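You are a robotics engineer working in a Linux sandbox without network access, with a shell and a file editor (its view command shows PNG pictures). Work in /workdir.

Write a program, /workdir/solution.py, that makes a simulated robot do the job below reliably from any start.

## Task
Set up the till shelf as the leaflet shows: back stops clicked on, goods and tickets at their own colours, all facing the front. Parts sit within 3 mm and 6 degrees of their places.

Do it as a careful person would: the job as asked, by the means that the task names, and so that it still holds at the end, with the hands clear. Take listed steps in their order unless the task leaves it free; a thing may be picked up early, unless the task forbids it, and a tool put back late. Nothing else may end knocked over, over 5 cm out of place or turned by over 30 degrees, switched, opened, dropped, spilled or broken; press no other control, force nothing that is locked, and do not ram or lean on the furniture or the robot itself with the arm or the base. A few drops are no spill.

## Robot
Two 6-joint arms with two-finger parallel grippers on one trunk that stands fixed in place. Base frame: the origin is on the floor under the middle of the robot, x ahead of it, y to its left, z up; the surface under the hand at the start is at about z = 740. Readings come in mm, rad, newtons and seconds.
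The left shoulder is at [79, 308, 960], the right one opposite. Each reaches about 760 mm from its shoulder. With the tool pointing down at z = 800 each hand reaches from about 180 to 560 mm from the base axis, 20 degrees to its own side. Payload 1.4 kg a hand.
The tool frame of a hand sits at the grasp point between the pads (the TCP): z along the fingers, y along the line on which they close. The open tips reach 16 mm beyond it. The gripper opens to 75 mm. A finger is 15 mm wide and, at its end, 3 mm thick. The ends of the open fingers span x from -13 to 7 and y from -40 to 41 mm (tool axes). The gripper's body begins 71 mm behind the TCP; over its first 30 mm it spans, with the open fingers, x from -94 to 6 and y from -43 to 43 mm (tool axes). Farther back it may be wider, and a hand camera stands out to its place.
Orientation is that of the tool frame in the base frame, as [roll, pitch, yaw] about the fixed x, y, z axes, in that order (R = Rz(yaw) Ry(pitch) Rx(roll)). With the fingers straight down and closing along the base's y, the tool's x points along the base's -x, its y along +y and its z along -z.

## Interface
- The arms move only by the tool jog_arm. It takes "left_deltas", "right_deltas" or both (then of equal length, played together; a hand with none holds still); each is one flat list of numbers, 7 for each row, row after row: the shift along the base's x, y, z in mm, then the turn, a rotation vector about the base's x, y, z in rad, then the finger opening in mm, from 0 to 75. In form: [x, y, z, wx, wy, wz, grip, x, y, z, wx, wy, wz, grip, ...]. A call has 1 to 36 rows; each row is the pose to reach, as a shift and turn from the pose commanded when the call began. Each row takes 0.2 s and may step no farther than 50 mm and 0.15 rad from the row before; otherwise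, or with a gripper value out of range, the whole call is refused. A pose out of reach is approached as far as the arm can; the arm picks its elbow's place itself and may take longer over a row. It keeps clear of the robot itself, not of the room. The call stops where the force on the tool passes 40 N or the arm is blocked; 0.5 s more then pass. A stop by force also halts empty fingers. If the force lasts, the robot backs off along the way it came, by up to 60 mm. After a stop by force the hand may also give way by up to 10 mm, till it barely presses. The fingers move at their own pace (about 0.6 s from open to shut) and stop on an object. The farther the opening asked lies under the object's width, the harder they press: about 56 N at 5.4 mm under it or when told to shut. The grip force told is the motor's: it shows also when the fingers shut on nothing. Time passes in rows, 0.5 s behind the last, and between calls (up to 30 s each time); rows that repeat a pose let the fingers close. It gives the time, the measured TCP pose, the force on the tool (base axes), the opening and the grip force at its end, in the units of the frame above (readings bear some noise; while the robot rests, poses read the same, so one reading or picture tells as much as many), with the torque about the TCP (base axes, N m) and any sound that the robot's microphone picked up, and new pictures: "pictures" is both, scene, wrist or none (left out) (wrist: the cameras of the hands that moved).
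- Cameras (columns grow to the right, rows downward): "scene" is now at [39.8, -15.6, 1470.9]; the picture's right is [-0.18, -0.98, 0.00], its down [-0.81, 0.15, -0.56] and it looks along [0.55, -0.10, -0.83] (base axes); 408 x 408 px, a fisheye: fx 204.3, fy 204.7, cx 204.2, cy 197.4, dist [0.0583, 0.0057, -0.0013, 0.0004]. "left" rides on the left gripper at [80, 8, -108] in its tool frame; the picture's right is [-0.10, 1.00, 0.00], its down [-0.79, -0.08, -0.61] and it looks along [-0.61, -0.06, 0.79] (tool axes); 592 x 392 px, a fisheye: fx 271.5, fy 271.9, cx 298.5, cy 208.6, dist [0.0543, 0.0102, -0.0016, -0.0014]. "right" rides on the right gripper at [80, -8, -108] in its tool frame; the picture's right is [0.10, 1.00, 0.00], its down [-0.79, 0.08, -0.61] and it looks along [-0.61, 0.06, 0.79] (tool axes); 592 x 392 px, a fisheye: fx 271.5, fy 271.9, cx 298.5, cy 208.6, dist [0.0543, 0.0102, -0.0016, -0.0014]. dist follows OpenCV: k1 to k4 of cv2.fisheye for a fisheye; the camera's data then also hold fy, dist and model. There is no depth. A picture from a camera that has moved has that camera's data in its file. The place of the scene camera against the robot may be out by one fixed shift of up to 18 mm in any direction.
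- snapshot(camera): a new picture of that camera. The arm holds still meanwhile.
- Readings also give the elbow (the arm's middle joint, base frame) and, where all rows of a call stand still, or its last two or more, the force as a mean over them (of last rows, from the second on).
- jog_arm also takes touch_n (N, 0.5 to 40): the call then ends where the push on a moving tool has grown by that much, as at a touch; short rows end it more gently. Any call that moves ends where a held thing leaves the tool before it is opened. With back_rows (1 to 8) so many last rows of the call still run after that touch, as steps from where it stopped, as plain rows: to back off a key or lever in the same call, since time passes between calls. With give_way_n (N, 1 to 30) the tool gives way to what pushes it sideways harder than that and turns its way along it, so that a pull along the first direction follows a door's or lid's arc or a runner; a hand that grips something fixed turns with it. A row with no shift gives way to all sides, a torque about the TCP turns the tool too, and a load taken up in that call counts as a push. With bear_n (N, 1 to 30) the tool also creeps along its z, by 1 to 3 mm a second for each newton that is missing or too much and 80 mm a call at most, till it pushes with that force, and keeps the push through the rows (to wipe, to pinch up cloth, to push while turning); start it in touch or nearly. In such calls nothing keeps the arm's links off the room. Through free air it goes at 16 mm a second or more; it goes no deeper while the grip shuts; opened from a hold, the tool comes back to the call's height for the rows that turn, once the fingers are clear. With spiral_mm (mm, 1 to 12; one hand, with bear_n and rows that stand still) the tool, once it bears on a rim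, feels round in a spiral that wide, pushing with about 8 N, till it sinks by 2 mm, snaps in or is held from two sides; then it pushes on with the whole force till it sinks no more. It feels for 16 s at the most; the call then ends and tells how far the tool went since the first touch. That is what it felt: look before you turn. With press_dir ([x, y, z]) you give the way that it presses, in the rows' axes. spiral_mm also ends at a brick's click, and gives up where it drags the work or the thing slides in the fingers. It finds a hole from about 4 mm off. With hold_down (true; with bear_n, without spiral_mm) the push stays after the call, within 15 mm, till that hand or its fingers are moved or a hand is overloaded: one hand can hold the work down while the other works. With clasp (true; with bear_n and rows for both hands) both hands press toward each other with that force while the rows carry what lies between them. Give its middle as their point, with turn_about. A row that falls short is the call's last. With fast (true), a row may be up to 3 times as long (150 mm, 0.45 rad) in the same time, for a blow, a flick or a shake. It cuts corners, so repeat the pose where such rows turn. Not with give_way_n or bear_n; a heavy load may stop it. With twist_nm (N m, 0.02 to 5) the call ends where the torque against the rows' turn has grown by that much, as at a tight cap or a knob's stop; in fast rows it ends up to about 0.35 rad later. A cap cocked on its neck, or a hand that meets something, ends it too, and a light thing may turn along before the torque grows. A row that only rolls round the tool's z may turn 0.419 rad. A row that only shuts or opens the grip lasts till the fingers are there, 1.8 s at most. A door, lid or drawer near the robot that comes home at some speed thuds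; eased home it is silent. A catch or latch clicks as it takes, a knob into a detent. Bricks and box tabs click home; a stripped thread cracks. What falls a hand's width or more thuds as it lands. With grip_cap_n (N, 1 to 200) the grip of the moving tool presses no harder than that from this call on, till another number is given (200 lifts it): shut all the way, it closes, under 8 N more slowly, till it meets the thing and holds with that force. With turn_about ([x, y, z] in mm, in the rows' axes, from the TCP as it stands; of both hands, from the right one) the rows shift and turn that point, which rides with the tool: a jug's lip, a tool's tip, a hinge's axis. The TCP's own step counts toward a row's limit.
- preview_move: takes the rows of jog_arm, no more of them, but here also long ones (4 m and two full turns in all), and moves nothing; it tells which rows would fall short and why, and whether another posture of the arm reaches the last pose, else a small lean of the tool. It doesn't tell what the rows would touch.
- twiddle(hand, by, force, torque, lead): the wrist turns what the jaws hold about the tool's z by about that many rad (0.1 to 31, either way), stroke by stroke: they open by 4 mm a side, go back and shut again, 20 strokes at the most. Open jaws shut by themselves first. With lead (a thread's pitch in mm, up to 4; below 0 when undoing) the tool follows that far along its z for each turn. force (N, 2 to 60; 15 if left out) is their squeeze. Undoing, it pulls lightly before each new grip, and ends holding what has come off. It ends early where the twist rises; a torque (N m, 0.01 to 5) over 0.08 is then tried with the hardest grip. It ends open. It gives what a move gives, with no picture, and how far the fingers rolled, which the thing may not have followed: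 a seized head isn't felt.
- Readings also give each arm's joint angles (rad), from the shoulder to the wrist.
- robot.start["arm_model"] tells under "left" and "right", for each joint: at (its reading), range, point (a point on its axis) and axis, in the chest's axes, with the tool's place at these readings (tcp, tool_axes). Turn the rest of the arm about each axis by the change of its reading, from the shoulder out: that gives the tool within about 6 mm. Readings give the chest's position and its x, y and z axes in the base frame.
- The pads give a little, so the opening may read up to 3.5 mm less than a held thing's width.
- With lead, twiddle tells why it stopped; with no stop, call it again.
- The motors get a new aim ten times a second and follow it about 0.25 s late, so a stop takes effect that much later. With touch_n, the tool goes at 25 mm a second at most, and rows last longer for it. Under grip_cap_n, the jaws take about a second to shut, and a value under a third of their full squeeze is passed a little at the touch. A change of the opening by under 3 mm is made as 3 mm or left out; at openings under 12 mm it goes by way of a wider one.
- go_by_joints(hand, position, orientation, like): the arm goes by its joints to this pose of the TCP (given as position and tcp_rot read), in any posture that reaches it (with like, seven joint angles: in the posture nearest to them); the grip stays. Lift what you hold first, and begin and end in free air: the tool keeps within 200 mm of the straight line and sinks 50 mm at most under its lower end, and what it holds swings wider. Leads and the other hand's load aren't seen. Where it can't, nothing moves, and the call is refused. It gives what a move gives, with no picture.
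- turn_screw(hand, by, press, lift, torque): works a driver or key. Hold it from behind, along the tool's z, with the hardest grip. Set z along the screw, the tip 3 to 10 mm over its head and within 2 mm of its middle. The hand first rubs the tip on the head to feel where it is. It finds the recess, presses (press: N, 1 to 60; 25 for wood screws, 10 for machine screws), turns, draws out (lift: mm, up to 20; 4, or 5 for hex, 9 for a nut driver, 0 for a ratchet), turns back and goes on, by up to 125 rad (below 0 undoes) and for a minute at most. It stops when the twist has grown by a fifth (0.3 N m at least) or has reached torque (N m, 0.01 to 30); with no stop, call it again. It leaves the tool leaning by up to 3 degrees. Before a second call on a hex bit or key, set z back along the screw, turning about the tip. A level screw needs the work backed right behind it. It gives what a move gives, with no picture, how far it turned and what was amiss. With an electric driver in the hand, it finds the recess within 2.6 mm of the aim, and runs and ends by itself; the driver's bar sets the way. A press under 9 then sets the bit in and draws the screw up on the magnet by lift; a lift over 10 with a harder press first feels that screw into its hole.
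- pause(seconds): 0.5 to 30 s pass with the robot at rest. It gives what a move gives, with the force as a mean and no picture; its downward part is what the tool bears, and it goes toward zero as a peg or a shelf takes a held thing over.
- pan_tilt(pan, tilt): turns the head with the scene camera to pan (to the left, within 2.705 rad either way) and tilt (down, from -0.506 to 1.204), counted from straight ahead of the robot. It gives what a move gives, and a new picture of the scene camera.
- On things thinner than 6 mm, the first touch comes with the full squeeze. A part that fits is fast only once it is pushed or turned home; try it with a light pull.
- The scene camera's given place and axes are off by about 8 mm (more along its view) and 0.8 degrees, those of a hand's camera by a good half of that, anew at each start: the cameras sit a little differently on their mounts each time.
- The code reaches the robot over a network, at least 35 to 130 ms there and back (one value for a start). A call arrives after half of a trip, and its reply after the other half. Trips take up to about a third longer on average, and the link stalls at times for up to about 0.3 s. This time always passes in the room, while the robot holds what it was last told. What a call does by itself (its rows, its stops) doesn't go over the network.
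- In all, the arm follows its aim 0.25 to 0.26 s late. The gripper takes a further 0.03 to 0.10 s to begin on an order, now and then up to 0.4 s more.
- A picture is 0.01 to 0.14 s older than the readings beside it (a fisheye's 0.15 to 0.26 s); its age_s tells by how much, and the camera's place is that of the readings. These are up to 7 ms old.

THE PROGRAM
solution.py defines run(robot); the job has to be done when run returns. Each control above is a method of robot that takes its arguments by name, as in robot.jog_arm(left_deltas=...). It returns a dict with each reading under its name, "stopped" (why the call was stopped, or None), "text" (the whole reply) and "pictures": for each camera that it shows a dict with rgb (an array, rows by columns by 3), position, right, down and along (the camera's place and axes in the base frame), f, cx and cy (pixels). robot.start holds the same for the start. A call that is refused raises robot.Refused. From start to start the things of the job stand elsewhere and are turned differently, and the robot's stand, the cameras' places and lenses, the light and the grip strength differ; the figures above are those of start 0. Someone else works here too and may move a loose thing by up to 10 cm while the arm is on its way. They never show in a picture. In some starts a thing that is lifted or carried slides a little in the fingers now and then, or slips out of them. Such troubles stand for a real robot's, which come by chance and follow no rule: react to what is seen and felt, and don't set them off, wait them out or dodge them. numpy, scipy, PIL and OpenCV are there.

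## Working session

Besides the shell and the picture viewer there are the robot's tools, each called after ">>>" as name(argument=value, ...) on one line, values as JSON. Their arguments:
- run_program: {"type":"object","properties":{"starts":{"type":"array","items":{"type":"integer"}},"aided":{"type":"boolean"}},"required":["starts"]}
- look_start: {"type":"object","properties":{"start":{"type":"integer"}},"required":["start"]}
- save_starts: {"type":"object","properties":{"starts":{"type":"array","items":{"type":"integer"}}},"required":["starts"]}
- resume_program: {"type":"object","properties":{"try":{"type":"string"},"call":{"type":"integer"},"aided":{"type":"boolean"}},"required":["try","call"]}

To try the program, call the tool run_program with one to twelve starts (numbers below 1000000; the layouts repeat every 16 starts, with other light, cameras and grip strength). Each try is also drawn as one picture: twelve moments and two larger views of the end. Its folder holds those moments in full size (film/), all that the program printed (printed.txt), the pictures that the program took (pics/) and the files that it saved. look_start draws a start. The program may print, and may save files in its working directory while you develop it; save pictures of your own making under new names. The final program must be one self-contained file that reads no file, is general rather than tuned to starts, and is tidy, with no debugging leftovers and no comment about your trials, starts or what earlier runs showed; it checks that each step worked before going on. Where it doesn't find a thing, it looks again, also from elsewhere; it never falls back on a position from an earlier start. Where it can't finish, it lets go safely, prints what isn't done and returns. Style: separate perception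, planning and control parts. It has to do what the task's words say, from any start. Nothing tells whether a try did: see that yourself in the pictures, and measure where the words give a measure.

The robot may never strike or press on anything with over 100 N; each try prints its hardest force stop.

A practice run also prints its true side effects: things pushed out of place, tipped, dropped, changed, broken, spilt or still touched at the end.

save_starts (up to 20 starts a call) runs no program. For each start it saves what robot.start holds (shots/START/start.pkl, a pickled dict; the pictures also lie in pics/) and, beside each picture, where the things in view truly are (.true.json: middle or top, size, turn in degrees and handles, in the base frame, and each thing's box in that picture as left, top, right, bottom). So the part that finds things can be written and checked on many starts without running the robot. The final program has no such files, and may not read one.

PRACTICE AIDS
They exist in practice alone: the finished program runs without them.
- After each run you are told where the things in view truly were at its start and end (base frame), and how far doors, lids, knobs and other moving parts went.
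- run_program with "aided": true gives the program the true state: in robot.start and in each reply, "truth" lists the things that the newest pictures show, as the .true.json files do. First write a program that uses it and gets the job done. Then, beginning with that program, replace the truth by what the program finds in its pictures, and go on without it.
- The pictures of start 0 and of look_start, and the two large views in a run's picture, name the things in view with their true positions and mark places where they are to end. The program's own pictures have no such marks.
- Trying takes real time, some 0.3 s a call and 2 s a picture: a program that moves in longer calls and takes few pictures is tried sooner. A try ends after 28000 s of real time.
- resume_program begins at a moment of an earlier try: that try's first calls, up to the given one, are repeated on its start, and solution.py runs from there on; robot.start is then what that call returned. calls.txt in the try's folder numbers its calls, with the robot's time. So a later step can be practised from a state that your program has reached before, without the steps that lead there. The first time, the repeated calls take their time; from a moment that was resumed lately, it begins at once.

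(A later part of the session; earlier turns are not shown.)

```bash
cd /workdir; cat src/f_control.py
```

```text
# ======================================================================================
# Control: soft joints with friction
# ======================================================================================

STIFFNESS = np.array([80.0, 80.0, 80.0, 10.0, 10.0, 10.0]) * 1000
# By how much a joint's aim leads it: to bear the arm, at rest, and on top of that while it slides.
SAG = np.array([0.0, -3.8, -3.0, -1.2, 0.0, 0.0]) / 1000
REST_LEAD = SAG + np.array([2.0, 0.0, 0.0, 0.0, 4.0, 4.0]) / 1000
FRICTION = np.array([7.0, 1.6, 9.8, 12.3, 14.0, 13.0]) / 1000
FRICTION_BY_LEVER = np.array([0.0, 0.051, 0.022, 0.045, 0.0, 0.0]) / 1000
# A pulse of two rows moves a joint once its lead is so many times the friction.
PULSE_THRESHOLD = np.array([1.7, 1.41, 1.28, 1.14, 1.17, 1.12])
PULSE_GAIN = np.array([0.6, 1.1, 1.05, 0.78, 0.62, 0.61])
PULSE_SCATTER = np.array([2.2, 6.5, 5.0, 3.0, 1.6, 1.7]) / 1000
KICK, PLUNGE_STEP, LIGHT_TOUCH = 0.018, 0.03, 1.0
SHAKE = np.array([(0, 0, 0, 1, 0, 0), (0, 0, 0, 0, 1, 0), (0, 0, 0, -1, 0, 0), (0, 0, 0, 0, -1, 0)] * 2)
JOINTS = np.arange(6)
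JOINT_SETS = [list(chosen) for size in range(1, 7) for chosen in itertools.combinations(JOINTS, size)]
# Paces in mm for each row.
TRAVEL_PACE, NEAR_PACE, CREEP_PACE, PACE_CHANGE = 42.0, 16.0, 3.0, 11.0


class Setback(Exception):
    """A step did not work."""


class Impasse(Setback):
    """A step cannot work as things stand."""


def rows_along(arm, joints, paces):
    """Joint angles for each row along a line through these, speeding up and slowing down gently."""
    tools = [arm.tool(angles) for angles in joints]
    lengths = np.maximum([distance_between(a, b) for a, b in zip(tools, tools[1:])],
                         np.maximum(200 * np.abs(np.diff(joints, axis=0)).max(1), 1e-3))
    marks = np.r_[0, np.cumsum(lengths)]
    gone = np.linspace(0, marks[-1], int(marks[-1] / 2) + 3)
    limit = np.array(paces, float)[np.clip(np.searchsorted(marks, gone) - 1, 0, len(paces) - 1)]
    headings = unit(np.diff(np.array(tools)[:, :3, 3], axis=0))
    straightness = np.r_[-1, np.sum(headings[1:] * headings[:-1], 1), -1]
    for mark, share in zip(marks, (0.5 + straightness / 2) ** 2):
        corner = np.argmin(np.abs(gone - mark))
        limit[corner] = min(limit[corner], CREEP_PACE + share * TRAVEL_PACE)
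    limit = np.sqrt((limit ** 2 + 2 * PACE_CHANGE * np.abs(gone[:, None] - gone)).min(1))
    times = np.r_[0, np.cumsum(2 * np.diff(gone) / (limit[1:] + limit[:-1]))]
    gone = np.interp(np.linspace(0, times[-1], int(np.ceil(times[-1])) + 1), times, gone)
    return np.array([np.interp(gone, marks, column) for column in np.transpose(joints)]).T


class Arm:
    """Moves one arm by aims for its joints that make up for their friction and for the load."""

    def __init__(self, robot, side):
        self.robot, self.side = robot, side
        picture = Picture(robot.start['pictures'][side])
        self.model = ArmModel(side, measure_mount(picture, side, robot.start[side + '_opening']))
        self.sliding_trim, self.pulse_trim = np.zeros((2, 6)), np.zeros((2, 6))
        self.joints = self.command = self.load = self.grip = self.first_grip = None
        self.asked_opening, self.held_opening, self.weight = 75.0, 0.0, 0.0
        self.parked = self.heard_click = False
        self._read(robot.start)

    def _read(self, reply):
        sign = SIGN[self.side]
        self.read_tool = pose(reply[self.side + '_position'],
                              Rotation.from_euler('xyz', reply[self.side + '_tcp_rot']).as_matrix())
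        angles = np.delete(reply[self.side + '_joint angles'], 2) - [0, 0, 0, 0, np.pi / 2, 0]
        joints = (angles * [-sign, 1, 1, 1, sign, -sign] + joints_for(self.side, self.read_tool, np.inf)[0]) / 2
        if self.joints is not None:
            self.model.wander(joints - self.joints)
        self.joints, self.opening = joints, reply[self.side + '_opening']
        self.heard_click |= bool(re.search('heard:.*(snap|click)', reply['text']))
        if self.load:
            self.load.place = self.tool() @ self.grip

    def tool(self):
        return self.model.tool(self.joints)

    def balls(self):
        return loaded_balls(self.load.kind, self.grip) if self.load else hand_balls(round(self.asked_opening))

    def picture(self):
        return Picture(self.robot.snapshot(camera=self.side)['pictures'][self.side])

    def jump(self, joints):
        """Lets the robot take the arm to a posture through free air."""
        tool, sign = tool_at(self.side, joints), SIGN[self.side]
        like = np.insert(joints * [-sign, 1, 1, 1, sign, -sign] + [0, 0, 0, 0, np.pi / 2, 0], 2, 0)
        self._read(self.robot.go_by_joints(hand=self.side, position=tool[:3, 3].tolist(), like=like.tolist(),
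                                           orientation=Rotation.from_matrix(tool[:3, :3]).as_euler('xyz').tolist()))
        self.command = tool

    def _rows(self, tools):
        """The rows for these poses, with more between them where a step is too long even for a fast row."""
        rows = [np.zeros(6)]
        for tool in tools:
            step = difference(tool, self.command) - rows[-1]
            count = int(max(norm(step[:3]) / 140, norm(step[3:]) / 0.42)) + 1
            rows += list(np.linspace(rows[-1], rows[-1] + step, count + 1)[1:])
        steps = np.diff(rows, axis=0)
        fast = np.linalg.norm(steps[:, :3], axis=1).max() > 49 or np.linalg.norm(steps[:, 3:], axis=1).max() > 0.147
        return [float(value) for row in rows[1:] for value in (*row, self.asked_opening)], bool(fast)

    def _send(self, aims, fast=False):
        self.parked = False
        for first in range(0, len(aims), 33):
            tools = [tool_at(self.side, aim) for aim in aims[first:first + 33]]
            rows, long_steps = self._rows(tools)
            reply = self.robot.jog_arm(**{self.side + '_deltas': rows}, fast=fast or long_steps)
            self._read(reply)
            self.command = self.read_tool if reply['stopped'] or 'now the measured' in reply['text'] else tools[-1]
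            log('send', self, aims, reply)  # dev
            if reply['stopped']:
                raise Setback(f'the {self.side} arm was stopped: {reply["stopped"]}')
            if self.load and not self.holds():
                raise Setback(f'the {self.load.name} has slipped out of the fingers')

    def _bearing(self, joints, upward):
        """The lead that gives an upward force at the held part."""
        if not upward:
            return np.zeros(6)
        point = apply(self.model.tool(joints) @ self.grip, self.load.model.centre)
        return upward * self.model.rates(joints, point)[2] / STIFFNESS

    def _friction(self, joints):
        """The lead that each joint's friction takes up. It grows with the hand's lever about the joint."""
        tool, points, axes = linkage(self.side, joints)
        return FRICTION + FRICTION_BY_LEVER * np.abs(np.cross(axes, (tool[:3, 3] + points[5]) / 2 - points)[:, 2])

    def _sliding(self, joints, heading):
        """The aim that keeps the joints sliding, each in its heading of -1, 0 or 1, through this posture."""
        lead = SAG + heading * self._friction(joints) + self.sliding_trim[(heading > 0).astype(int), JOINTS]
        return joints + np.where(heading == 0, REST_LEAD, lead) + self._bearing(joints, self.weight)

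    def _rest(self, joints):
        return self._sliding(joints, np.zeros(6))

    def follow(self, vias, paces):
        """Goes along straight lines in joint space through the vias."""
        joints = rows_along(self.model, [self.joints] + list(vias), paces)
        aims, heading, held = [], np.zeros(6, int), joints[0]
        for index in range(1, len(joints)):
            ahead = joints[min(index + 1, len(joints) - 1)] - held
            moving = np.abs(ahead) > 0.003
            heading = np.where(moving, np.sign(ahead), heading).astype(int)
            held = np.where(moving, joints[index], held)
            aims.append(self._sliding(joints[index], heading))
        self._send(aims + [aims[-1], self._rest(joints[-1])])
        log('follow', self, joints, heading)  # dev
        if norm(self.model.tool(joints[-1])[:3, 3] - self.tool()[:3, 3]) > 25:
            self._send([self._rest(self.joints)], fast=True)
            raise Setback(f'the {self.side} arm is held up')
        slid = np.abs(joints[-1] - joints[max(len(joints) - 5, 0)]) > 0.015
        return np.where(slid, heading, 0), joints[-1] - self.joints

    def travel(self, vias):
        """Goes through free air, and learns from how far the joints fell short."""
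        heading, short = self.follow(vias, [TRAVEL_PACE] * len(vias))
        self.sliding_trim[(heading > 0).astype(int), JOINTS] += 0.15 * np.clip(short, -0.015, 0.015) * (heading != 0)

    def slide(self, tools, pace=NEAR_PACE):
        """Moves the tool along straight lines through these poses."""
        vias, start = [], self.tool()
        for end in tools:
            shares = np.linspace(0, 1, int(distance_between(end, start) / 12) + 2)[1:]
            vias += [self.model.exactly(nudged(start, share * difference(end, start))) for share in shares]
            start = end
        self.follow(vias, [pace] * len(vias))

    def pulse(self, change):
        """Moves joints by small angles with a short push, which their friction makes stick."""
        before, way = self.joints, (change > 0).astype(int)
        lead = SAG + np.sign(change) * PULSE_THRESHOLD * self._friction(before) + self.pulse_trim[way, JOINTS]
        lead = np.where(change == 0, REST_LEAD, lead + change / PULSE_GAIN)
        aim = before + lead + self._bearing(before, self.weight)
        self._send([aim, aim, self._rest(before + change)], fast=True)
        log('pulse', self, change, self.joints - before, lead)  # dev
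        if np.abs(change).max() < 0.05:
            short = np.clip((before + change - self.joints) / PULSE_GAIN, -0.01, 0.01)
            self.pulse_trim[way, JOINTS] += 0.3 * short * (change != 0)
            self.pulse_trim = np.clip(self.pulse_trim, -0.012, 0.012)

    def miss(self, target, point, weights):
        """The weighted twist that is left to bring the tool to the target, at a point that rides with it."""
        twist = difference(target @ pose(point), self.tool() @ pose(point))
        return weights @ twist

    def settle(self, target, point, weights, tries=6):
        """Pulses the joints that help most till the weighted miss is under one. Tells whether anything moved."""
        for attempt in range(tries):
            miss = self.miss(target, point, weights)
            log('settle', self, miss)  # dev
            if np.abs(miss).max() < 1:
                return attempt > 0
            rates = weights @ self.model.rates(self.joints, apply(self.tool(), point))
            sway, options = np.sum(rates ** 2, 0), []
            for chosen in JOINT_SETS:
                columns, change = rates[:, chosen], np.zeros(6)
                change[chosen] = np.linalg.solve(columns.T @ columns + np.diag(0.04 * sway[chosen]), columns.T @ miss)
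                scatter = sway[chosen] @ (PULSE_SCATTER[chosen] ** 2 + 0.04 * change[chosen] ** 2)
                options.append((np.sum((miss - rates @ change) ** 2) + 0.5 * scatter, change))
            left, change = min(options, key=lambda option: option[0])
            if left > miss @ miss:
                return attempt > 0
            self.pulse(change)
        return True

    def plunge_way(self, point):
        """The shift of a point for each mm that the shoulder alone lowers it."""
        rates = self.model.rates(self.joints, point)[:3, 1]
        return rates / -rates[2]

    def plunge(self, point, depth, shake=False):
        """Lowers a point by the shoulder alone, so that it goes a known way. A shaking wrist helps it past a rim."""
        shoulder_only = np.eye(6)[1] * np.sign(depth)
        angle = abs(depth / self.model.rates(self.joints, point)[2, 1])
        aim = self._sliding(self.joints + angle * shoulder_only, shoulder_only)
        ramp = [aim + lead * shoulder_only for lead in np.arange(KICK, -angle + KICK / 3, -PLUNGE_STEP)[::-1]]
        swings = SHAKE * (1.25 * self._friction(self.joints) + 0.01)
        before = self.joints  # dev
        self._send(ramp + list(aim + KICK / 2 * shoulder_only + swings) * shake + [aim, aim], fast=True)
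        log('pulse', self, angle * shoulder_only, self.joints - before, aim - before)  # dev

    def press(self, force):
        """Pushes the held part straight down on what it rests on, then eases off to a light touch."""
        self.weight = 0.0
        pushes = list(np.linspace(0, force, int(force / 5) + 2)[1:])
        leads = [self._bearing(self.joints, -push) for push in pushes + [force] + pushes[-2::-2] + [LIGHT_TOUCH]]
        friction = self._friction(self.joints)
        aims = [self.joints + SAG + lead + np.clip(lead, -friction, friction) for lead in leads]
        self._send(aims[:-1] + [self.joints + SAG + leads[-1]])

    def set_opening(self, opening, **options):
        """Moves the fingers while the arm stays where it is."""
        self.asked_opening = float(opening)
        rows = [0, 0, 0, 0, 0, 0, self.asked_opening]
        reply = self.robot.jog_arm(**{self.side + '_deltas': rows}, **options)
        self._read(reply)
        log('grip', self, reply)  # dev

    def take(self, part):
        """Closes the fingers on a part, which lines it up with them."""
        kind = part.kind
        self.set_opening(0, grip_cap_n=kind.squeeze)
        if not max(kind.width - 4.5, 1.0) < self.opening < kind.width + 2.5:
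            self.set_opening(kind.opening)
            raise Setback(f'the fingers missed the {part.name}')
        closing = (inverse(part.place) @ self.tool())[:3, 1]
        yaw = np.arctan2(-closing[0], closing[1])
        part.hold = pose(kind.hold, turn((yaw if kind.capped else np.pi * round(yaw / np.pi)) * UP))
        hold = inverse(self.tool()) @ part.place @ part.hold
        hold[1, 3] = 0
        hold[:3, :3] = turn(np.cross(hold[:3, 1], (0, 1, 0))) @ hold[:3, :3]
        self.grip = self.first_grip = hold @ inverse(part.hold)
        self.load, self.weight, self.held_opening, self.heard_click = part, kind.weight, self.opening, False

    def holds(self):
        return self.load is not None and self.opening > max(self.held_opening - 4, 1.0)

    def let_go(self, opening):
        self.load, self.weight = None, 0.0
        self.set_opening(opening)
```

```bash
cd /workdir; cat src/g_job.py
```

```text
# ======================================================================================
# The job
# ======================================================================================

GATE_HOVER, GATE_EXCESS = 5.0, 4.0
PROBES = ((0, 0), (0, 0), (-1, 0), (1, 0), (0, 1), (0, -1))
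CLICK_FORCES = (17, 21, 24, 27)
HEAD_POSES = ((0.2, 0.95), (0.55, 0.95), (-0.25, 0.95))
SWEEP_POINTS = ((560, -330), (560, -80), (560, 150), (560, 380), (500, 620))
TRIES_IN_ALL, TRIES_IN_A_ROW, TRIES_LOST_BY_IMPASSE = 80, 4, 8


def weighting(axes, leeway, way=None):
    """Weighs a twist by the leeway in a part's axes. With a way down, the miss counts where that way ends."""
    weights = np.kron(np.eye(2), axes[:3, :3].T)
    if way is not None:
        weights[:2, 2] += weights[:2, :3] @ (way + UP)
    return weights / np.reshape(leeway, (6, 1))


class Job:
    def __init__(self, robot):
        self.robot = robot
        self.arms = {side: Arm(robot, side) for side in SIGN}
        self.models = [arm.model for arm in self.arms.values()]
        self.bench, self.steps, self.goals = None, [], []
        self.setback, self.lost, self.tries_left = None, [], TRIES_IN_ALL

    # ---- getting about

    def room(self, arm):
        return Room([thing for thing in self.bench.things if thing is not arm.load], arm.model)

    def go(self, arm, joints):
        for other in self.arms.values():
            if other is not arm:
                self.park(other)
        self.route(arm, joints)

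    def route(self, arm, joints):
        vias = plan_route(arm.model, self.room(arm), arm.joints, joints, arm.balls())
        log('route', arm, vias)  # dev
        if vias is None:
            raise Setback('there is no clear route')
        arm.travel(vias)

    def park(self, arm):
        if not arm.parked:
            self.route(arm, PARKED[arm.side])
            arm.parked = True

    def withdraw(self, arm):
        """Takes the open hand straight away from what is between its fingers."""
        _, away = way_out(arm.model, self.room(arm), arm.tool(), round(arm.asked_opening))
        arm.slide([shifted(arm.tool(), STANDOFF * unit(UP - arm.tool()[:3, 2])) if away is None else away])

    def favourite(self):
        return next((arm.model for arm in self.arms.values() if not arm.parked), None)

    # ---- looking

    def look(self, arm, focus=None):
        return self.bench.look(arm, arm.picture(), focus)

    def look_down(self, arm, point, focus=None, swing=0.0):
        self.go(arm, vantage(arm.model, point, swing=swing))
        return self.look(arm, focus)

    def scene_picture(self, pan, tilt):
        self.robot.pan_tilt(pan=pan, tilt=tilt)
        self.robot.pause(seconds=0.5)
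        return Picture(self.robot.snapshot(camera='scene')['pictures']['scene'])

    def survey(self):
        """Looks over the desk with the scene camera till the shelf and all parts are found."""
        for head in HEAD_POSES:
            if self.bench and not self.bench.missing(self.goals):
                break
            picture = self.scene_picture(*head)
            if self.bench is None:
                place, score = find_shelf(picture)
                if score < 0.45:
                    continue
                self.bench = Bench(picture, place)
                self.steps = leaflet(self.bench.shelf.place)
                self.goals = sum(self.steps, [])
            self.bench.search(self.bench.scene_view(picture), self.bench.missing(self.goals))
        log('survey', self)  # dev

    def calibrate(self, arm):
        for swing in (0.0, 0.2, -0.2):
            if not arm.model.calibrated:
                self.look_down(arm, self.bench.shelf.place[:3, 3], swing=swing)
        if not arm.model.calibrated:
            raise Setback(f'the {arm.side} camera does not find the shelf')

    def look_at(self, point, focus=None, swing=0.0):
        """Looks down on a point with the nearer hand."""
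        arm = self.arms['left' if point[1] > 0 else 'right']
        self.calibrate(arm)
        return self.look_down(arm, point, focus, swing)

    def hunting_spots(self, kind):
        """Spots where the scene camera sees a part's colour astray, then spots all over the desk."""
        for head in HEAD_POSES:
            self.clear_hands()
            yield from self.bench.scene_view(self.scene_picture(*head)).stray_spots(kind.model)
        yield from SWEEP_POINTS

    def hunt(self, kind):
        """Looks for a part that is not where it was, and may have fallen over."""
        for spot in self.hunting_spots(kind):
            log('hunt', kind.name, spot)  # dev
            if self.bench.discover(self.look_at(np.r_[spot, DESK_Z]), kind):
                return
        raise Impasse(f'the {kind.name} is not to be found')

    def lose(self, part):
        self.bench.forget(part)
        self.lost += [part.kind] * part.kind.stands
        for goal in self.goals:
            if goal.part is part:
                goal.part = None

    # ---- taking a part

    def spare_parts(self, kinds):
        placed = [goal.part for goal in self.goals]
        return [part for part in self.bench.parts if part.kind in kinds and part not in placed]

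    def choose(self, goal):
        """The part for a goal: one that is astray, or else with an eye on the goals that draw on the same parts."""
        if goal.part:
            return goal.part
        if not self.spare_parts([goal.kind]):
            self.hunt(goal.kind)
        parts = self.spare_parts([goal.kind])
        for part in parts:
            if len(parts) == 1 or part.astray() and plan_transfer(self.models, self.bench.things, part, goal):
                return part
        kinds = [other.kind for step in self.steps if goal in step for other in step]
        pending = [other for other in self.goals if other.kind in kinds and not other.part and other is not goal]
        spare = [part for part in self.spare_parts(kinds) if not part.astray()]
        return choose_part(self.models, self.bench.things, spare, [goal] + pending)[1] or parts[0]

    def approach(self, part, goal):
        """Brings a hand close to a part, with the part in sight."""
        seen, swings = False, [0.3, -0.3]
        for _ in range(8):
            transfer = plan_transfer(self.models, self.bench.things, part, goal, self.favourite())
            if transfer is None:
                if not swings:
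                    raise Impasse(f'the {part.name} cannot be taken and brought there')
                self.look_at(part.middle(), part, swings.pop())
                continue
            log('plan', transfer)  # dev
            arm = self.arms[transfer.arm.side]
            if not arm.model.calibrated:
                self.calibrate(arm)
                continue
            if seen and distance_between(arm.tool(), transfer.standoff) < 45:
                return arm, transfer
            arm.asked_opening = part.kind.opening
            self.go(arm, arm.model.reach(transfer.standoff)[0])
            seen = self.look(arm, part).shows(part)
            if not seen and not self.look_down(arm, part.middle(), part).shows(part):
                self.lose(part)
                raise Setback(f'the {part.name} is not where it was')
        raise Setback(f'the {part.name} cannot be approached')

    def pick(self, arm, transfer):
        part = transfer.part
        weights = weighting(part.place, (2 if part.kind.stands else 0.8, 2, 2, 2 * DEG, 5 * DEG, 2 * DEG))
        arm.slide([transfer.standoff] * (distance_between(arm.tool(), transfer.standoff) > 15)
                  + [part.place @ transfer.grasp])
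        self.look(arm, part)
        if distance_between(arm.tool(), part.place @ transfer.grasp) > 35:
            raise Setback(f'the {part.name} has been moved')
        arm.settle(part.place @ transfer.grasp, (0, 0, 0), weights, 4)
        arm.take(part)
        for goal in self.goals:
            if goal.part is part:
                goal.part = None
                return self.lift(arm, goal)
        arm.slide([shifted(arm.tool(), LIFT * UP)])

    # ---- setting a part down

    def lift(self, arm, goal):
        """Takes the held part straight up out of a goal."""
        arm.weight = arm.load.kind.weight
        rise = goal.hover[2] - goal.offset_of(arm.load)[2]
        if rise > 5:
            arm.slide([shifted(arm.tool(), rise * UP)])

    def watch(self, arm):
        """Looks at the held part, which turns in the fingers if it is pushed onto a rim."""
        grip = arm.grip
        self.look(arm)
        if norm(difference(arm.grip, grip)[3:]) > 4 * DEG:
            raise Setback(f'the {arm.load.name} has turned in the fingers')

    def line_up(self, arm, passage, leeway):
        """Brings the held part to where a plunge takes it through a passage."""
        way = arm.plunge_way(passage[:3, 3])
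        weights = weighting(passage, np.insert(leeway, 2, 3.0), way)
        for attempt in range(4):
            tool = shifted(passage, -GATE_HOVER * way) @ inverse(arm.grip)
            if np.abs(arm.model.exactly(tool) - arm.joints).max() > 0.06:
                arm.slide([tool])
            if not arm.settle(tool, arm.grip[:3, 3], weights) and attempt > 0:
                return
            self.watch(arm)

    def pass_gate(self, arm, goal, gate, scatter):
        """Takes the held part through a gate. If it sticks, tries again to the sides, as far out as the scatter."""
        part = arm.load
        for probe in scatter * np.array(PROBES):
            if not can_place(arm.model, self.room(arm), goal, arm.grip):
                raise Setback(f'the {part.name} has slid too far in the fingers')
            self.line_up(arm, goal.at(gate.offset + np.r_[gate.leeway[:2] * probe, 0]), gate.leeway)
            log('offset', 'lined', goal, part)  # dev
            for shake in (False, True, True):
                arm.plunge(part.place[:3, 3], gate.left(part.kind, goal.offset_of(part)) + GATE_EXCESS, shake)
                log('offset', 'plunged', goal, part)  # dev
                self.watch(arm)
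                log('offset', 'seen', goal, part)  # dev
                offset = goal.offset_of(part)
                aside = (np.abs(offset[:2] - gate.offset[:2]) - gate.leeway[:2]).max()
                if gate.left(part.kind, offset) < gate.slack:
                    if gate is goal.gates[-1] and aside > 2:
                        raise Setback(f'the {part.name} has gone down beside its place')
                    return
                if aside > 1.2:
                    break
        raise Setback(f'the {part.name} does not go in')

    def seat(self, arm, goal):
        """Brings a part that is through its gates to the bottom, and pushes it home."""
        part = arm.load
        if goal.offset_of(part)[2] > 2 or part.kind is DIVIDER_KIND:
            arm.slide([goal.seat @ inverse(arm.grip)], 6)
        if goal.clicks:
            for force in CLICK_FORCES:
                arm.press(force)
                if arm.heard_click:
                    return
            raise Setback(f'the {part.name} does not click on')
        if goal.push:
            arm.press(goal.push)
        self.look(arm)
        log('offset', 'seated', goal, part)  # dev
        offset = goal.offset_of(part)
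        if goal in self.goals and (norm(offset[:2]) > 3 or offset[2] > 7):
            raise Setback(f'the {part.name} does not sit right')

    def hover(self, arm, goal):
        self.go(arm, arm.model.reach(goal.at(goal.hover) @ inverse(arm.grip))[0])
        self.look(arm)

    def lower(self, arm, goal):
        """Takes the held part to a goal and down into it."""
        for scatter in (1, 2, 3):
            try:
                self.hover(arm, goal)
                if goal in self.goals and goal.kind is GOODS_KINDS[BLUE]:
                    goal.gates[0].offset[1] = mouth(goal, [other.part for other in self.steps[0]])
                    log('mouth', goal.gates[0].offset, [_truth(other.part) for other in self.steps[0]])  # dev
                for gate in goal.gates:
                    self.pass_gate(arm, goal, gate, scatter)
                return self.seat(arm, goal)
            except Setback as setback:
                log('RETRY', setback)  # dev
                if not arm.holds():
                    raise
                if goal.clicks and arm.heard_click:
                    return
                self.lift(arm, goal)
                if scatter == 3 or not can_place(arm.model, self.room(arm), goal, arm.grip):
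                    raise setback

    def let_down(self, arm):
        """Lowers the held part onto whatever is under it, and lets it go."""
        part = arm.load
        tools = [shifted(arm.tool(), -drop * UP) for drop in range(0, 400, 2)]
        arm.slide([tools[np.argmax(self.room(arm).clearance(tools, arm.balls()) < 0.5)]])
        arm.let_go(part.kind.release)
        part.set_loose()
        self.withdraw(arm)

    def put(self, arm, goal):
        """Sets the held part into a goal, lets it go, and checks that it stays there. A part that slips out right
        over its goal is looked for in it."""
        part = arm.load
        if lies(goal.place):
            self.hover(arm, goal)
            return self.let_down(arm)
        try:
            self.lower(arm, goal)
        except Setback as setback:
            if arm.holds() or goal not in self.goals or norm(goal.offset_of(part)[:2]) > 12:
                raise
            print(f'{goal.name}: {setback}')
        arm.let_go(part.kind.release)
        goal.part, goal.done = part, goal.clicks and arm.heard_click
        part.place = goal.settled(part)
        part.expect(part.kind.play, part.place)
        self.withdraw(arm)
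        goal.viewpoint = arm, arm.joints
        if goal in self.goals:
            return self.check(goal)
        if part.kind.stands:
            part.set_loose()
        self.look(arm, part)
        if not part.kind.stands:
            part.expect(SPREAD_RACKED, part.place)

    def check(self, goal):
        """Looks at a part from where the hand left it, and in doubt from above."""
        part, (arm, joints) = goal.part, goal.viewpoint
        if arm.joints is not joints:
            self.go(arm, joints)
        seen = self.look(arm, part).shows(part)
        log('offset', 'left', goal, part)  # dev
        if not goal.clicks and (not seen or part.kind.stands and not goal.met_by(part)):
            seen = self.look_down(arm, part.place[:3, 3], part).shows(part)
            log('offset', 'again', goal, part)  # dev
        if not goal.clicks:
            goal.done = seen and goal.met_by(part)
        if not goal.done:
            raise Setback(f'the {part.name} has not stayed in its place')
        part.expect(part.kind.play, goal.settled(part))

    def check_tickets(self, step):
        """A ticket that is let go a little off the upright sinks slowly to one side of its pocket."""
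        tickets = [goal for goal in step if goal.kind in TICKET_KINDS.values()]
        if tickets:
            self.robot.pause(seconds=30)
        for goal in tickets[::-1]:
            self.check(goal)

    # ---- the whole

    def set_aside(self, arm):
        """Puts the held part back in its rack or on the desk. Failing that, lets it down where it is."""
        part = arm.load
        for rest in itertools.islice(plan_rests(arm.model, self.bench.things, part, arm.grip), 2):
            try:
                return self.put(arm, rest)
            except Setback:
                if not arm.holds():
                    raise
        self.let_down(arm)
        self.lose(part)

    def recover(self):
        """Frees the hands, takes them out of the way, and looks for what has been lost."""
        for arm in self.arms.values():
            if arm.holds():
                self.set_aside(arm)
            elif arm.load:
                self.lose(arm.load)
                arm.let_go(arm.load.kind.opening)
                self.withdraw(arm)
            elif self.room(arm).clearance([arm.tool()], arm.balls())[0] < 20:
                self.withdraw(arm)
        while self.lost:
            self.hunt(self.lost.pop())

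    def attempt(self, name, step, *arguments):
        """Does a step, after making good the last setback. Tells whether that went well."""
        try:
            if self.setback:
                self.recover()
            self.setback = None
            step(*arguments)
        except (Setback, self.robot.Refused) as setback:
            log('SETBACK', setback)  # dev
            print(f'{name}: {setback}')
            self.setback = setback
        return self.setback is None

    def carry(self, goal):
        arm, transfer = self.approach(self.choose(goal), goal)
        self.pick(arm, transfer)
        self.put(arm, transfer.goal)

    def clear_hands(self):
        for arm in self.arms.values():
            self.park(arm)

    def work_on(self, goal):
        for _ in range(TRIES_IN_A_ROW):
            if goal.done or self.tries_left <= 0:
                return
            self.tries_left -= 1
            self.attempt(goal.name, self.carry, goal)
            if isinstance(self.setback, Impasse):
                self.tries_left -= TRIES_LOST_BY_IMPASSE
                return

    def work(self):
        """Works on the first step of the leaflet that is not done, till all are done or the tries are used up."""
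        while self.tries_left > 0:
            step = next((step for step in self.steps if not all(goal.done for goal in step)), None)
            step = next(filter(lambda s: not all(g.done for g in s), ([g for g in s if not skipped(g)] for s in self.steps)), None)  # dev
            if step is None:
                return
            for goal in step:
                self.work_on(goal)
            if all(goal.done for goal in step):
                self.attempt('second look', self.check_tickets, step)

    def do(self):
        for arm in self.arms.values():
            arm.jump(PARKED[arm.side])
            arm.parked = True
        self.survey()
        if self.bench is None:
            return print('Nothing is done: the shelf was not found.')
        self.work()
        for _ in range(3):
            if self.attempt('clearing the hands', self.clear_hands):
                break
        undone = [goal.name for goal in self.goals if not goal.done]
        undone = [goal.name for goal in self.goals if not goal.done and not skipped(goal)]  # dev
        print('Not done: ' + ', '.join(undone) if undone else 'The shelf is set up.')


def run(robot):
    Job(robot).do()
```

```bash
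cd /workdir; cat src/c_vision2.py src/c_vision3.py
```

```text
DESK_AREA = np.array([[240.0, -620.0], [800.0, 800.0]])
FARTHEST_X, SEEK_RADIUS = 750.0, 160.0
SUPPORT_NEEDED, POINTS_NEEDED, MERIT_NEEDED = 0.4, 22, 1.45


def level_shifts(radius):
    steps = np.linspace(-radius, radius, 11)
    return grid(steps, steps, [0])


class Thing:
    """A model at a place. A fit may take it from its anchor, or else from its last place, by its spread
    about its pivot. A thing that is fixed has no spread."""

    def __init__(self, name, model, place, spread=None):
        self.name, self.model, self.place, self.spread = name, model, place, spread
        self.anchor, self.pivot = None, pose()


class View:
    """Fits a camera and things to one picture. Riders are things that move with the camera."""

    def __init__(self, picture, camera, doubt, things, riders=(), fitted=None):
        self.picture, self.camera, self.riders = picture, camera, list(riders)
        self.things, self.fitted = list(things) + self.riders, fitted
        self.expected, self.doubt, self.doubt_left = camera, doubt, doubt
        self.support, self.count = {}, {}

    def scene(self):
        return [(thing.model, thing.place) for thing in self.things]

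    def outline(self, thing, spacing=3.5):
        return Outline(self.picture, self.camera, self.scene(), self.things.index(thing), spacing)

    def colour_fit(self, thing):
        """How well the colours of the thing's faces fit the picture, from 0 to 1."""
        corners = self.picture.project(apply(inverse(self.camera) @ thing.place, thing.model.points))
        pixels = grid(*np.linspace(corners.min(0), corners.max(0), 22).T)
        pixels = pixels[self.picture.shows(pixels)]
        _, owner, _, colour = cast(self.scene(), self.camera, self.picture.rays(pixels))
        own = owner == self.things.index(thing)
        return self.picture.chance_at(pixels[own], colour[own]).sum() / (own.sum() + 3)

    def coloured_outline(self, thing, spacing):
        outline = self.outline(thing, spacing)
        outline.keep(outline.before != outline.behind)
        return outline

    def traced(self):
        return [thing for thing in self.fitted or self.things if len(thing.model.edges)]

    def shows(self, thing):
        return self.count.get(thing, 0) >= POINTS_NEEDED and self.support[thing] >= SUPPORT_NEEDED

    def merit(self, thing):
        return self.support.get(thing, 0) + self.colour_fit(thing)

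    def lacks(self, thing):
        return self.count.get(thing, 0) >= POINTS_NEEDED and self.support[thing] < SUPPORT_NEEDED

    def move_camera(self, camera):
        for rider in self.riders:
            rider.place = camera @ inverse(self.camera) @ rider.place
            if rider.anchor is not None:
                rider.anchor = camera @ inverse(self.camera) @ rider.anchor
        self.camera = camera

    def steer(self, reach):
        """Turns the camera by the shift of the picture, up to reach pixels, that fits best."""
        steps = np.arange(-reach, reach + 1, 3.0)
        shifts, scores, seen = grid(steps, steps), 0, [np.empty((0, 2))]
        for thing in self.traced():
            if thing not in self.riders:
                outline = self.coloured_outline(thing, 7)
                pixels, normals = outline.seen(self.picture, inverse(self.camera) @ thing.place)
                scores = scores + outline.agreement(self.picture, pixels + shifts[:, None], normals, 3.5).sum(1)
                seen.append(pixels)
        pixels = np.vstack(seen)
        if len(pixels) > 10:
            shift = shifts[np.argmax(scores * (1 - 0.15 * np.sum(shifts ** 2, 1) / reach ** 2))]
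            correction = Rotation.align_vectors(self.picture.rays(pixels), self.picture.rays(pixels + shift))[0]
            self.move_camera(self.camera @ pose(rotation=correction.as_matrix()))

    def rank_places(self, thing, places, shifts):
        """Each of these places with its best shift, as (outline's score, place), the best fit first."""
        to_camera, results = inverse(self.camera), []
        pixel = norm(apply(places[0], thing.model.centre) - self.camera[:3, 3]) / self.picture.focal[0]
        gaps = {max(1.5, gap / pixel) for gap in (1.2, 3.5)}
        for thing.place in places:
            outline = self.coloured_outline(thing, 2 if pixel > 2 else 4)
            _, normals = outline.seen(self.picture, to_camera @ thing.place)
            pixels = self.picture.project(apply(to_camera, apply(thing.place, outline.points) + shifts[:, None]))
            scores = sum(outline.agreement(self.picture, pixels, normals, gap).sum(1) for gap in gaps)
            score = scores.max() / len(gaps) / (len(normals) + 12)
            thing.place = shifted(thing.place, shifts[scores.argmax()])
            results.append((score + self.colour_fit(thing), score, thing.place))
        return [result[1:] for result in sorted(results, key=lambda result: -result[0])]

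    def try_places(self, thing, places, shifts):
        """Puts the thing at the best of these places, and gives its outline's score."""
        score, thing.place = self.rank_places(thing, places, shifts)[0]
        return score

    def try_standing(self, thing, spot, radius, yaws):
        return self.try_places(thing, standing(spot, yaws), level_shifts(radius))

    def fallen_places(self, part, spot):
        """The best few ways for a part to lie near a spot: flat, or with either end propped up."""
        flat = self.rank_places(part, [shifted(place, (*spot, 0)) for place in part.kind.fallen], level_shifts(35))
        places = [lying(part.model, turn(slope * np.cross(place[:3, 2], UP)) @ place[:3, :3],
                        apply(place, part.model.centre)[:2])
                  for _, place in flat[:10] for slope in np.array([0, 13, 26, 40, -15, -30]) * DEG]
        return [place for _, place in self.rank_places(part, places, level_shifts(22))[:4]]

    def place_roughly(self, thing, radius, yaws):
        """Moves a standing thing to the best fit near its place, if there is a fair one."""
        place = thing.place
        if self.try_standing(thing, place[:2, 3], radius, yaws) < 0.3:
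            thing.place = place

    def likely_spots(self, thing, count=4):
        """Free spots on the desk where the picture has the thing's colour."""
        spots = grid(*(np.arange(low, high, 8.0) for low, high in DESK_AREA.T))
        for other in self.things:
            if other is not thing and other not in self.riders:
                inside = apply(inverse(other.place), np.c_[spots, np.full(len(spots), DESK_Z + 10)])
                near = np.flatnonzero(np.linalg.norm(inside - other.model.centre, axis=1) < other.model.radius + 20)
                spots = np.delete(spots, near[other.model.distance(inside[near]) < 14], 0)
        half = thing.model.high[0] - thing.model.low[0]
        core = grid([-0.2 * half[0], 0.2 * half[0]], [-0.22 * half[1], 0.22 * half[1]],
                    np.linspace(0.1, 0.92, 5) * half[2])
        pixels = self.picture.project(apply(inverse(self.camera), np.c_[spots, np.full(len(spots), DESK_Z)][:, None]
                                            + core))
        inside = self.picture.shows(pixels, 0)
        own, white = ((self.picture.chance_at(pixels, colour) * inside).mean(1)
                      for colour in (thing.model.colours[0], PALE))
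        scores = own + 0.7 * np.minimum(white, own) * (PALE in thing.model.colours)
        found = []
        while len(found) < count and scores.max() > 0.25:
            found.append(spots[scores.argmax()])
            scores[np.linalg.norm(spots - found[-1], axis=1) < 35] = 0
        return found

    def stray_spots(self, model, count=3):
        """Spots on the desk under patches of a model's colour that none of the things accounts for."""
        spots = grid(*(np.arange(low, high, 6.0) for low, high in DESK_AREA.T), [DESK_Z + 30])
        pixels = self.picture.project(apply(inverse(self.camera), spots))
        chosen = np.flatnonzero(self.picture.shows(pixels) & (self.picture.chance_at(pixels, model.colours[0]) > 0.6))
        for shift in grid([-2, 2], [-2, 2]):
            colours = cast(self.scene(), self.camera, self.picture.rays(pixels[chosen] + shift))[3]
            chosen = chosen[~np.isin(colours, (model.colours[0], SLATE))]
        spots, found = spots[chosen[:2000], :2], []
        while len(found) < count and len(spots):
            near = np.linalg.norm(spots[:, None] - spots, axis=2) < 65
            patch = near[near.sum(1).argmax()]
            if patch.sum() < 12:
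                break
            found.append(spots[patch].mean(0))
            spots = spots[~patch]
        return [spot for spot in found if spot[0] < FARTHEST_X]

    def find_standing(self, thing, yaws):
        """Searches the desk for a thing, and gives the score."""
        best, best_place = 0.0, thing.place
        for spot in self.likely_spots(thing):
            score = self.try_standing(thing, spot, 20, yaws)
            if score > best:
                best, best_place = score, thing.place
        thing.place = best_place
        return best

    def refine(self, reaches):
        """Fits the camera and all places at once. What the picture does not bear out stays where it was."""
        frame = lambda thing: self.camera if thing in self.riders else np.eye(4)
        before = {thing: inverse(frame(thing)) @ thing.place for thing in self.traced()}
        for index, reach in enumerate(reaches):
            if index in (0, len(reaches) // 2):
                outlines = {thing: self.outline(thing) for thing in before}
                outlines = {thing: outline for thing, outline in outlines.items() if len(outline.points) > 3}
            matches = {thing: outline.match(self.picture, inverse(self.camera) @ thing.place, reach)
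                       for thing, outline in outlines.items()}
            for _ in range(2):
                priors = {thing: frame(thing) @ before[thing] if thing.anchor is None else thing.anchor
                          for thing in outlines}
                misses = self._step(outlines, matches, priors, max(0.5, reach / 3))
        self.support, self.count = {}, {}
        for thing, outline in outlines.items():
            coloured = (outline.before != outline.behind) & outline.clean
            self.count[thing] = int(coloured.sum())
            self.support[thing] = float(np.sum((np.abs(misses[thing]) < 1) * np.minimum(2 * matches[thing][2], 1)
                                               * coloured) / max(coloured.sum(), 1))
            if not self.shows(thing):
                thing.place = frame(thing) @ before[thing]

    def _step(self, outlines, matches, priors, softness):
        free = [thing for thing in outlines if thing.spread is not None]
        columns = {thing: np.arange(6) + 6 * (i + 1) for i, thing in enumerate(free)}
        normal, pull, misses = np.zeros((6 * len(free) + 6,) * 2), np.zeros(6 * len(free) + 6), {}
        normal[:6, :6] = np.linalg.inv(self.doubt)
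        pull[:6] = normal[:6, :6] @ difference(self.expected, self.camera)
        for thing in free:
            axes = np.kron(np.eye(2), (thing.place @ thing.pivot)[:3, :3] if thing in self.riders else np.eye(3))
            firmness = axes / thing.spread ** 2 @ axes.T
            normal[np.ix_(columns[thing], columns[thing])] = firmness
            pull[columns[thing]] = firmness @ difference(priors[thing] @ thing.pivot, thing.place @ thing.pivot)
        for thing, outline in outlines.items():
            normals, found, trust = matches[thing]
            points = apply(thing.place, outline.points)
            pixels, rates = pixel_rates(self.picture, apply(inverse(self.camera), points), normals)
            rates = rates @ self.camera[:3, :3].T
            misses[thing] = np.sum((found - pixels) * normals, 1)
            weights = trust / (1 + (misses[thing] / softness) ** 2) / (1 + outline.crowd / 15) / softness
            slopes = -np.c_[rates, np.cross(points - self.camera[:3, 3], rates)] * (thing not in self.riders)
            used = np.arange(6)
            if thing in columns:
                slopes = np.c_[slopes, rates, np.cross(points - (thing.place @ thing.pivot)[:3, 3], rates)]
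                used = np.r_[used, columns[thing]]
            normal[np.ix_(used, used)] += slopes.T @ (slopes * weights[:, None])
            pull[used] += slopes.T @ (weights * misses[thing])
        covariance = np.linalg.inv(normal)
        change = covariance @ pull
        for thing in free:
            thing.place = nudged(thing.place @ thing.pivot, change[columns[thing]]) @ inverse(thing.pivot)
        self.move_camera(nudged(self.camera, change[:6]))
        self.doubt_left = covariance[:6, :6]
        return misses


def find_shelf(picture):
    """The rough place of the shelf, by its three stripes, and how well they fit."""
    points = np.vstack([grid(np.linspace(-62, 62, 5), [y - 16, y + 16], [FLOOR_Z]) for y in LANE_Y.values()])
    colours = np.repeat(list(LANE_Y), 10)
    spots = grid(*(np.arange(low, high, 8.0) for low, high in DESK_AREA.T), [DESK_Z])
    best, best_place = 0.0, None
    for yaw in np.arange(-40, 41, 10) * DEG:
        seen = apply(inverse(picture.reported), spots[:, None] + points @ turn((0, 0, yaw)).T)
        scores = picture.chance_at(picture.project(seen), colours).mean(1)
        if scores.max() > best:
            best, best_place = scores.max(), upright(*spots[scores > scores.max() - 0.04].mean(0), yaw)
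    return best_place, best


def nominal_mount(side):
    """The hand camera's pose in the tool's frame, and its doubt."""
    sign = 1 if side == 'left' else -1
    u, _, v = np.linalg.svd(np.c_[[-0.10 * sign, 1, 0], [-0.79, -0.08 * sign, -0.61], [-0.61, -0.06 * sign, 0.79]])
    doubt = np.eye(6) * (0.45 * DEG) ** 2
    doubt[:3, :3] = u @ v @ np.diag([3.0, 3.0, 7.0]) ** 2 @ (u @ v).T
    return pose((80, 8 * sign, -108), u @ v), doubt


def measure_mount(picture, side, opening):
    """The hand camera's true pose in the tool's frame, from the outlines of the fingers."""
    fingers = Thing('fingers', Model([Solid(shape, DARK) for shape in finger_shapes(opening)]), pose())
    body = Thing('hand', Model([Solid(block((-94, 12), (-75, 75), (-110, -50)), MASKED, traced=False)]), pose())
    view = View(picture, *nominal_mount(side), [fingers, body])
    view.refine((22, 16, 12, 8))
    view.refine((6, 4, 3, 2, 1.5, 1.5))
    return view.camera
class Part(Thing):
    """A thing to be put on the shelf. Its hold is the point where it is held, with y from finger to finger."""

    def __init__(self, kind, place, spread):
        super().__init__(kind.name, kind.model, place)
        self.kind, self.home, self.hold = kind, place, pose(kind.hold)
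        self.expect(spread)

    def expect(self, spread, anchor=None):
        """Sets how the part may move from now on. It turns about its hold, about its middle if it has fallen,
        or else about its foot, half way down a slot."""
        self.spread, self.anchor = spread, anchor
        if spread is SPREAD_HELD or spread is SPREAD_SLIPPED:
            self.pivot = self.hold
        else:
            self.pivot = pose(self.model.centre if spread is SPREAD_FALLEN else 5 * UP)

    def set_loose(self):
        self.expect(SPREAD_FALLEN if lies(self.place) else SPREAD_STANDING)

    def loose(self):
        return any(self.spread is spread for spread in (SPREAD_GUESSED, SPREAD_STANDING, SPREAD_FALLEN))

    def astray(self):
        """Whether it lies, or stands turned away."""
        return lies(self.place) or abs(yaw_of(self.place)) > 55 * DEG

    def middle(self):
        return apply(self.place, self.model.centre)

    def overlaps(self, other):
        core = self.model.centre + 0.7 * (self.kind.skin[:, :3] - self.model.centre)
        return other.model.distance(apply(inverse(other.place) @ self.place, core)).min() < 0


@functools.lru_cache(maxsize=None)
def hand_mask(opening):
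    shapes = finger_shapes(opening, 1.2) + [block((-94, 12), (-75, 75), (-110, -50))]
    return Model([Solid(shape, MASKED, traced=False) for shape in shapes])


class Bench:
    """What is known of the shelf and the parts. All places count from the shelf as it was first seen."""

    def __init__(self, picture, place):
        self.shelf = Thing('shelf', SHELF, place, np.array([30, 30, 0.05, 1e-4, 1e-4, 0.2]))
        view = View(picture, picture.reported, np.diag([1, 1, 8, 0.6 * DEG, 0.6 * DEG, 0.3 * DEG]) ** 2, [self.shelf])
        view.refine((4, 3, 2, 2, 1.5, 1.5))
        self.shelf.spread, place = None, self.shelf.place
        self.scene_error = inverse(picture.reported) @ view.camera
        self.parts = [Part(DIVIDER_KIND, place @ pose((0, y, RACK_Z)), SPREAD_RACKED) for y in DIVIDER_RACK_Y]
        slots = [place @ pose((x, TICKET_RACK_Y, RACK_Z)) for x in TICKET_RACK_X]
        face = grid([-1.5], np.linspace(-20, 20, 9), [32, 36, 40])
        seen = [picture.project(apply(inverse(view.camera) @ slot, face)) for slot in slots]
        colours = max(itertools.permutations(TICKET_KINDS),
                      key=lambda order: sum(picture.chance_at(*pair).sum() for pair in zip(seen, order)))
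        self.parts += [Part(TICKET_KINDS[colour], slot, SPREAD_RACKED) for colour, slot in zip(colours, slots)]
        self.things = [self.shelf, Thing('racks', RACKS, place)] + self.parts
        for part in self.parts:
            part.expect(SPREAD_RACKED, part.place)

    def add(self, part):
        self.parts.append(part)
        self.things.append(part)

    def forget(self, part):
        """Gives up what was known of a part's place. One that needs a rack is to be looked for there."""
        if part.kind.stands:
            self.parts.remove(part)
            self.things.remove(part)
        else:
            part.place = part.home
            part.expect(SPREAD_ADRIFT, part.home)

    def discover(self, view, kind):
        """Looks in a hand camera's picture for one more part of this kind, and tells whether there is one."""
        part = Part(kind, pose(), SPREAD_GUESSED)
        found = self.locate(view, part)
        if found:
            self.add(part)
        return found

    def missing(self, goals):
        kinds = [goal.kind for goal in goals]
        for part in self.parts:
            kinds.remove(part.kind)
        return kinds

    def scene_view(self, picture):
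        doubt = np.diag([1, 1, 1, 0.3 * DEG, 0.3 * DEG, 0.3 * DEG]) ** 2
        view = View(picture, picture.reported @ self.scene_error, doubt, [self.shelf])
        view.refine((3, 2, 1.5, 1.5))
        view.things = list(self.things)
        return view

    def search(self, view, kinds):
        """Looks over the desk for parts of these kinds, and adds those that it finds."""
        found = []
        for kind in sorted(kinds, key=lambda kind: -kind.model.high[:, 2].max()):
            part = Part(kind, pose(), SPREAD_GUESSED)
            view.things.append(part)
            if view.find_standing(part, np.array([-30, 0, 30]) * DEG) > 0.2:
                found.append(part)
            else:
                view.things.remove(part)
        for part in found:
            score = view.try_standing(part, part.place[:2, 3], 8, np.arange(-45, 46, 15) * DEG)
            if score > 0.27 and not any(part.overlaps(thing) for thing in self.things):
                self.add(part)

    def locate(self, view, part, near=None):
        """Puts a part at its best fit among all ways to stand or lie on the desk, and tells whether it has one."""
        others = [thing for thing in view.things if thing not in view.riders and thing is not part]
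        rest = View(view.picture, view.camera, view.doubt_left, others, view.riders)
        trial = View(view.picture, view.camera, view.doubt_left, others + [part], view.riders, [part])
        wanted = lambda spot: near is None or norm(spot - near[:2]) < SEEK_RADIUS
        guesses = [(trial.rank_places(part, standing(spot, ALL_YAWS), level_shifts(20))[0][1], SPREAD_GUESSED)
                   for spot in filter(wanted, rest.likely_spots(part))]
        guesses += [(place, SPREAD_FALLEN) for spot in filter(wanted, rest.stray_spots(part.model))
                    for place in trial.fallen_places(part, spot)]
        fits = []
        for part.place, spread in guesses:
            part.expect(spread)
            trial.refine((10, 10, 8, 8, 6, 6, 6, 4, 4, 3, 2, 1.5))
            if (trial.shows(part) and trial.merit(part) > MERIT_NEEDED and lies(part.place) == (spread is SPREAD_FALLEN)
                    and not any(part.overlaps(thing) for thing in others)):
                fits.append((trial.merit(part), part.place))
            log('located', part, part.middle(), trial)  # dev
            trial.move_camera(view.camera)
        if fits:
            part.place = max(fits, key=lambda fit: fit[0])[1]
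            part.set_loose()
        return bool(fits)

    def seek(self, view, part):
        """Searches around a part's place for a better fit, and tells whether there is one."""
        place, spread, anchor = part.place, part.spread, part.anchor
        merit, loose, middle = view.merit(part), part.loose(), part.middle()
        others = [thing for thing in view.things if thing not in view.riders]
        placed = any(view.shows(thing) for thing in others if thing is not part)
        trial = View(view.picture, view.camera, view.doubt_left if placed else view.doubt, others, view.riders, [part])
        strained, found = False, True
        if part in view.riders:
            hold = place @ part.hold
            strained = np.abs(difference(inverse(anchor @ part.hold) @ hold, pose()) / spread).max() > 2.5
            steps = np.arange(-14, 15, 2.0)
            places = [hold @ pose(rotation=turn((0, angle, 0))) @ inverse(part.hold)
                      for angle in np.arange(-30, 31, 6) * DEG]
            if not view.shows(part) or not strained:
                trial.try_places(part, places, grid(steps, [0], steps) @ hold[:3, :3].T)
            part.expect(SPREAD_SLIPPED)
        elif not loose:
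            trial.try_places(part, [place], grid(np.arange(-6, 7, 2), np.arange(-6, 7, 1), np.arange(-12, 13, 2)))
            part.expect(SPREAD_ADRIFT)
        elif not part.astray() and trial.try_standing(part, place[:2, 3], 15, np.arange(-60, 61, 12) * DEG) >= 0.4:
            part.expect(SPREAD_GUESSED)
        else:
            found = self.locate(view, part, middle)
        trial.refine((6, 4, 3, 2, 1.5))
        gain_needed = (-0.03 if strained else 0.1) + (0 if loose else 0.01 * lean_of(inverse(place) @ part.place) / DEG)
        better = found and trial.shows(part) and trial.merit(part) > merit + gain_needed
        log('sought', part, place, view, trial, better)  # dev
        if not better:
            trial.move_camera(view.camera)
            part.place = place
            part.expect(spread, anchor)
        elif loose:
            part.set_loose()
        else:
            part.expect(spread, part.place if part in view.riders else None)
        view.camera = trial.camera
        return better

    def look(self, arm, picture, focus=None):
        """Fits a hand camera's picture, and updates the arm's model, its grip and the places of the parts.
        A divider is seen end-on, where many places fit alike, so it is not sought without need."""
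        camera, doubt, _ = arm.model.camera(arm.joints)
        riders = [Thing('hand', hand_mask(round(arm.opening)), arm.tool())]
        if arm.load:
            arm.load.expect(SPREAD_HELD, arm.tool() @ arm.first_grip)
            riders.append(arm.load)
        sights = {thing: apply(inverse(camera) @ thing.place, thing.model.centre) for thing in self.things}
        things = [thing for thing, sight in sights.items() if thing is not arm.load and norm(sight) < 620
                  and sight[2] + thing.model.radius > 0.4 * norm(sight)]
        near = sorted((part for part in self.parts if part in things and norm(sights[part]) < 420),
                      key=lambda part: norm(sights[part]))
        view = View(picture, camera, doubt, things, riders)
        if not arm.model.calibrated:
            view.steer(66)
            view.refine((12, 10, 8, 6))
        for part in near:
            if part.spread is SPREAD_GUESSED:
                view.place_roughly(part, 14, np.arange(-48, 49, 12) * DEG)
        view.refine((8, 6, 4, 3, 2, 1.5))
        doubtful = [part for part in near if part is focus and part.kind is not DIVIDER_KIND
                    or part.loose() and view.count.get(part, 0) > 60 and view.support[part] < 0.2]
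        doubtful += [part for part in riders[1:] if part.kind is not DIVIDER_KIND or view.lacks(part)]
        if [part for part in doubtful if self.seek(view, part)]:
            view.refine((4, 3, 2, 1.5))
        log('look', arm, view, camera, focus)  # dev
        if any(view.shows(thing) for thing in things):
            arm.model.learn(arm.joints, view)
            arm.model.calibrated |= view.shows(self.shelf)
        if arm.load:
            to_tool = arm.model.mount @ inverse(view.camera)
            arm.grip, arm.first_grip = to_tool @ arm.load.place, to_tool @ arm.load.anchor
        for part in near:
            if part.spread is SPREAD_GUESSED and view.shows(part):
                part.expect(SPREAD_STANDING)
        return view
```

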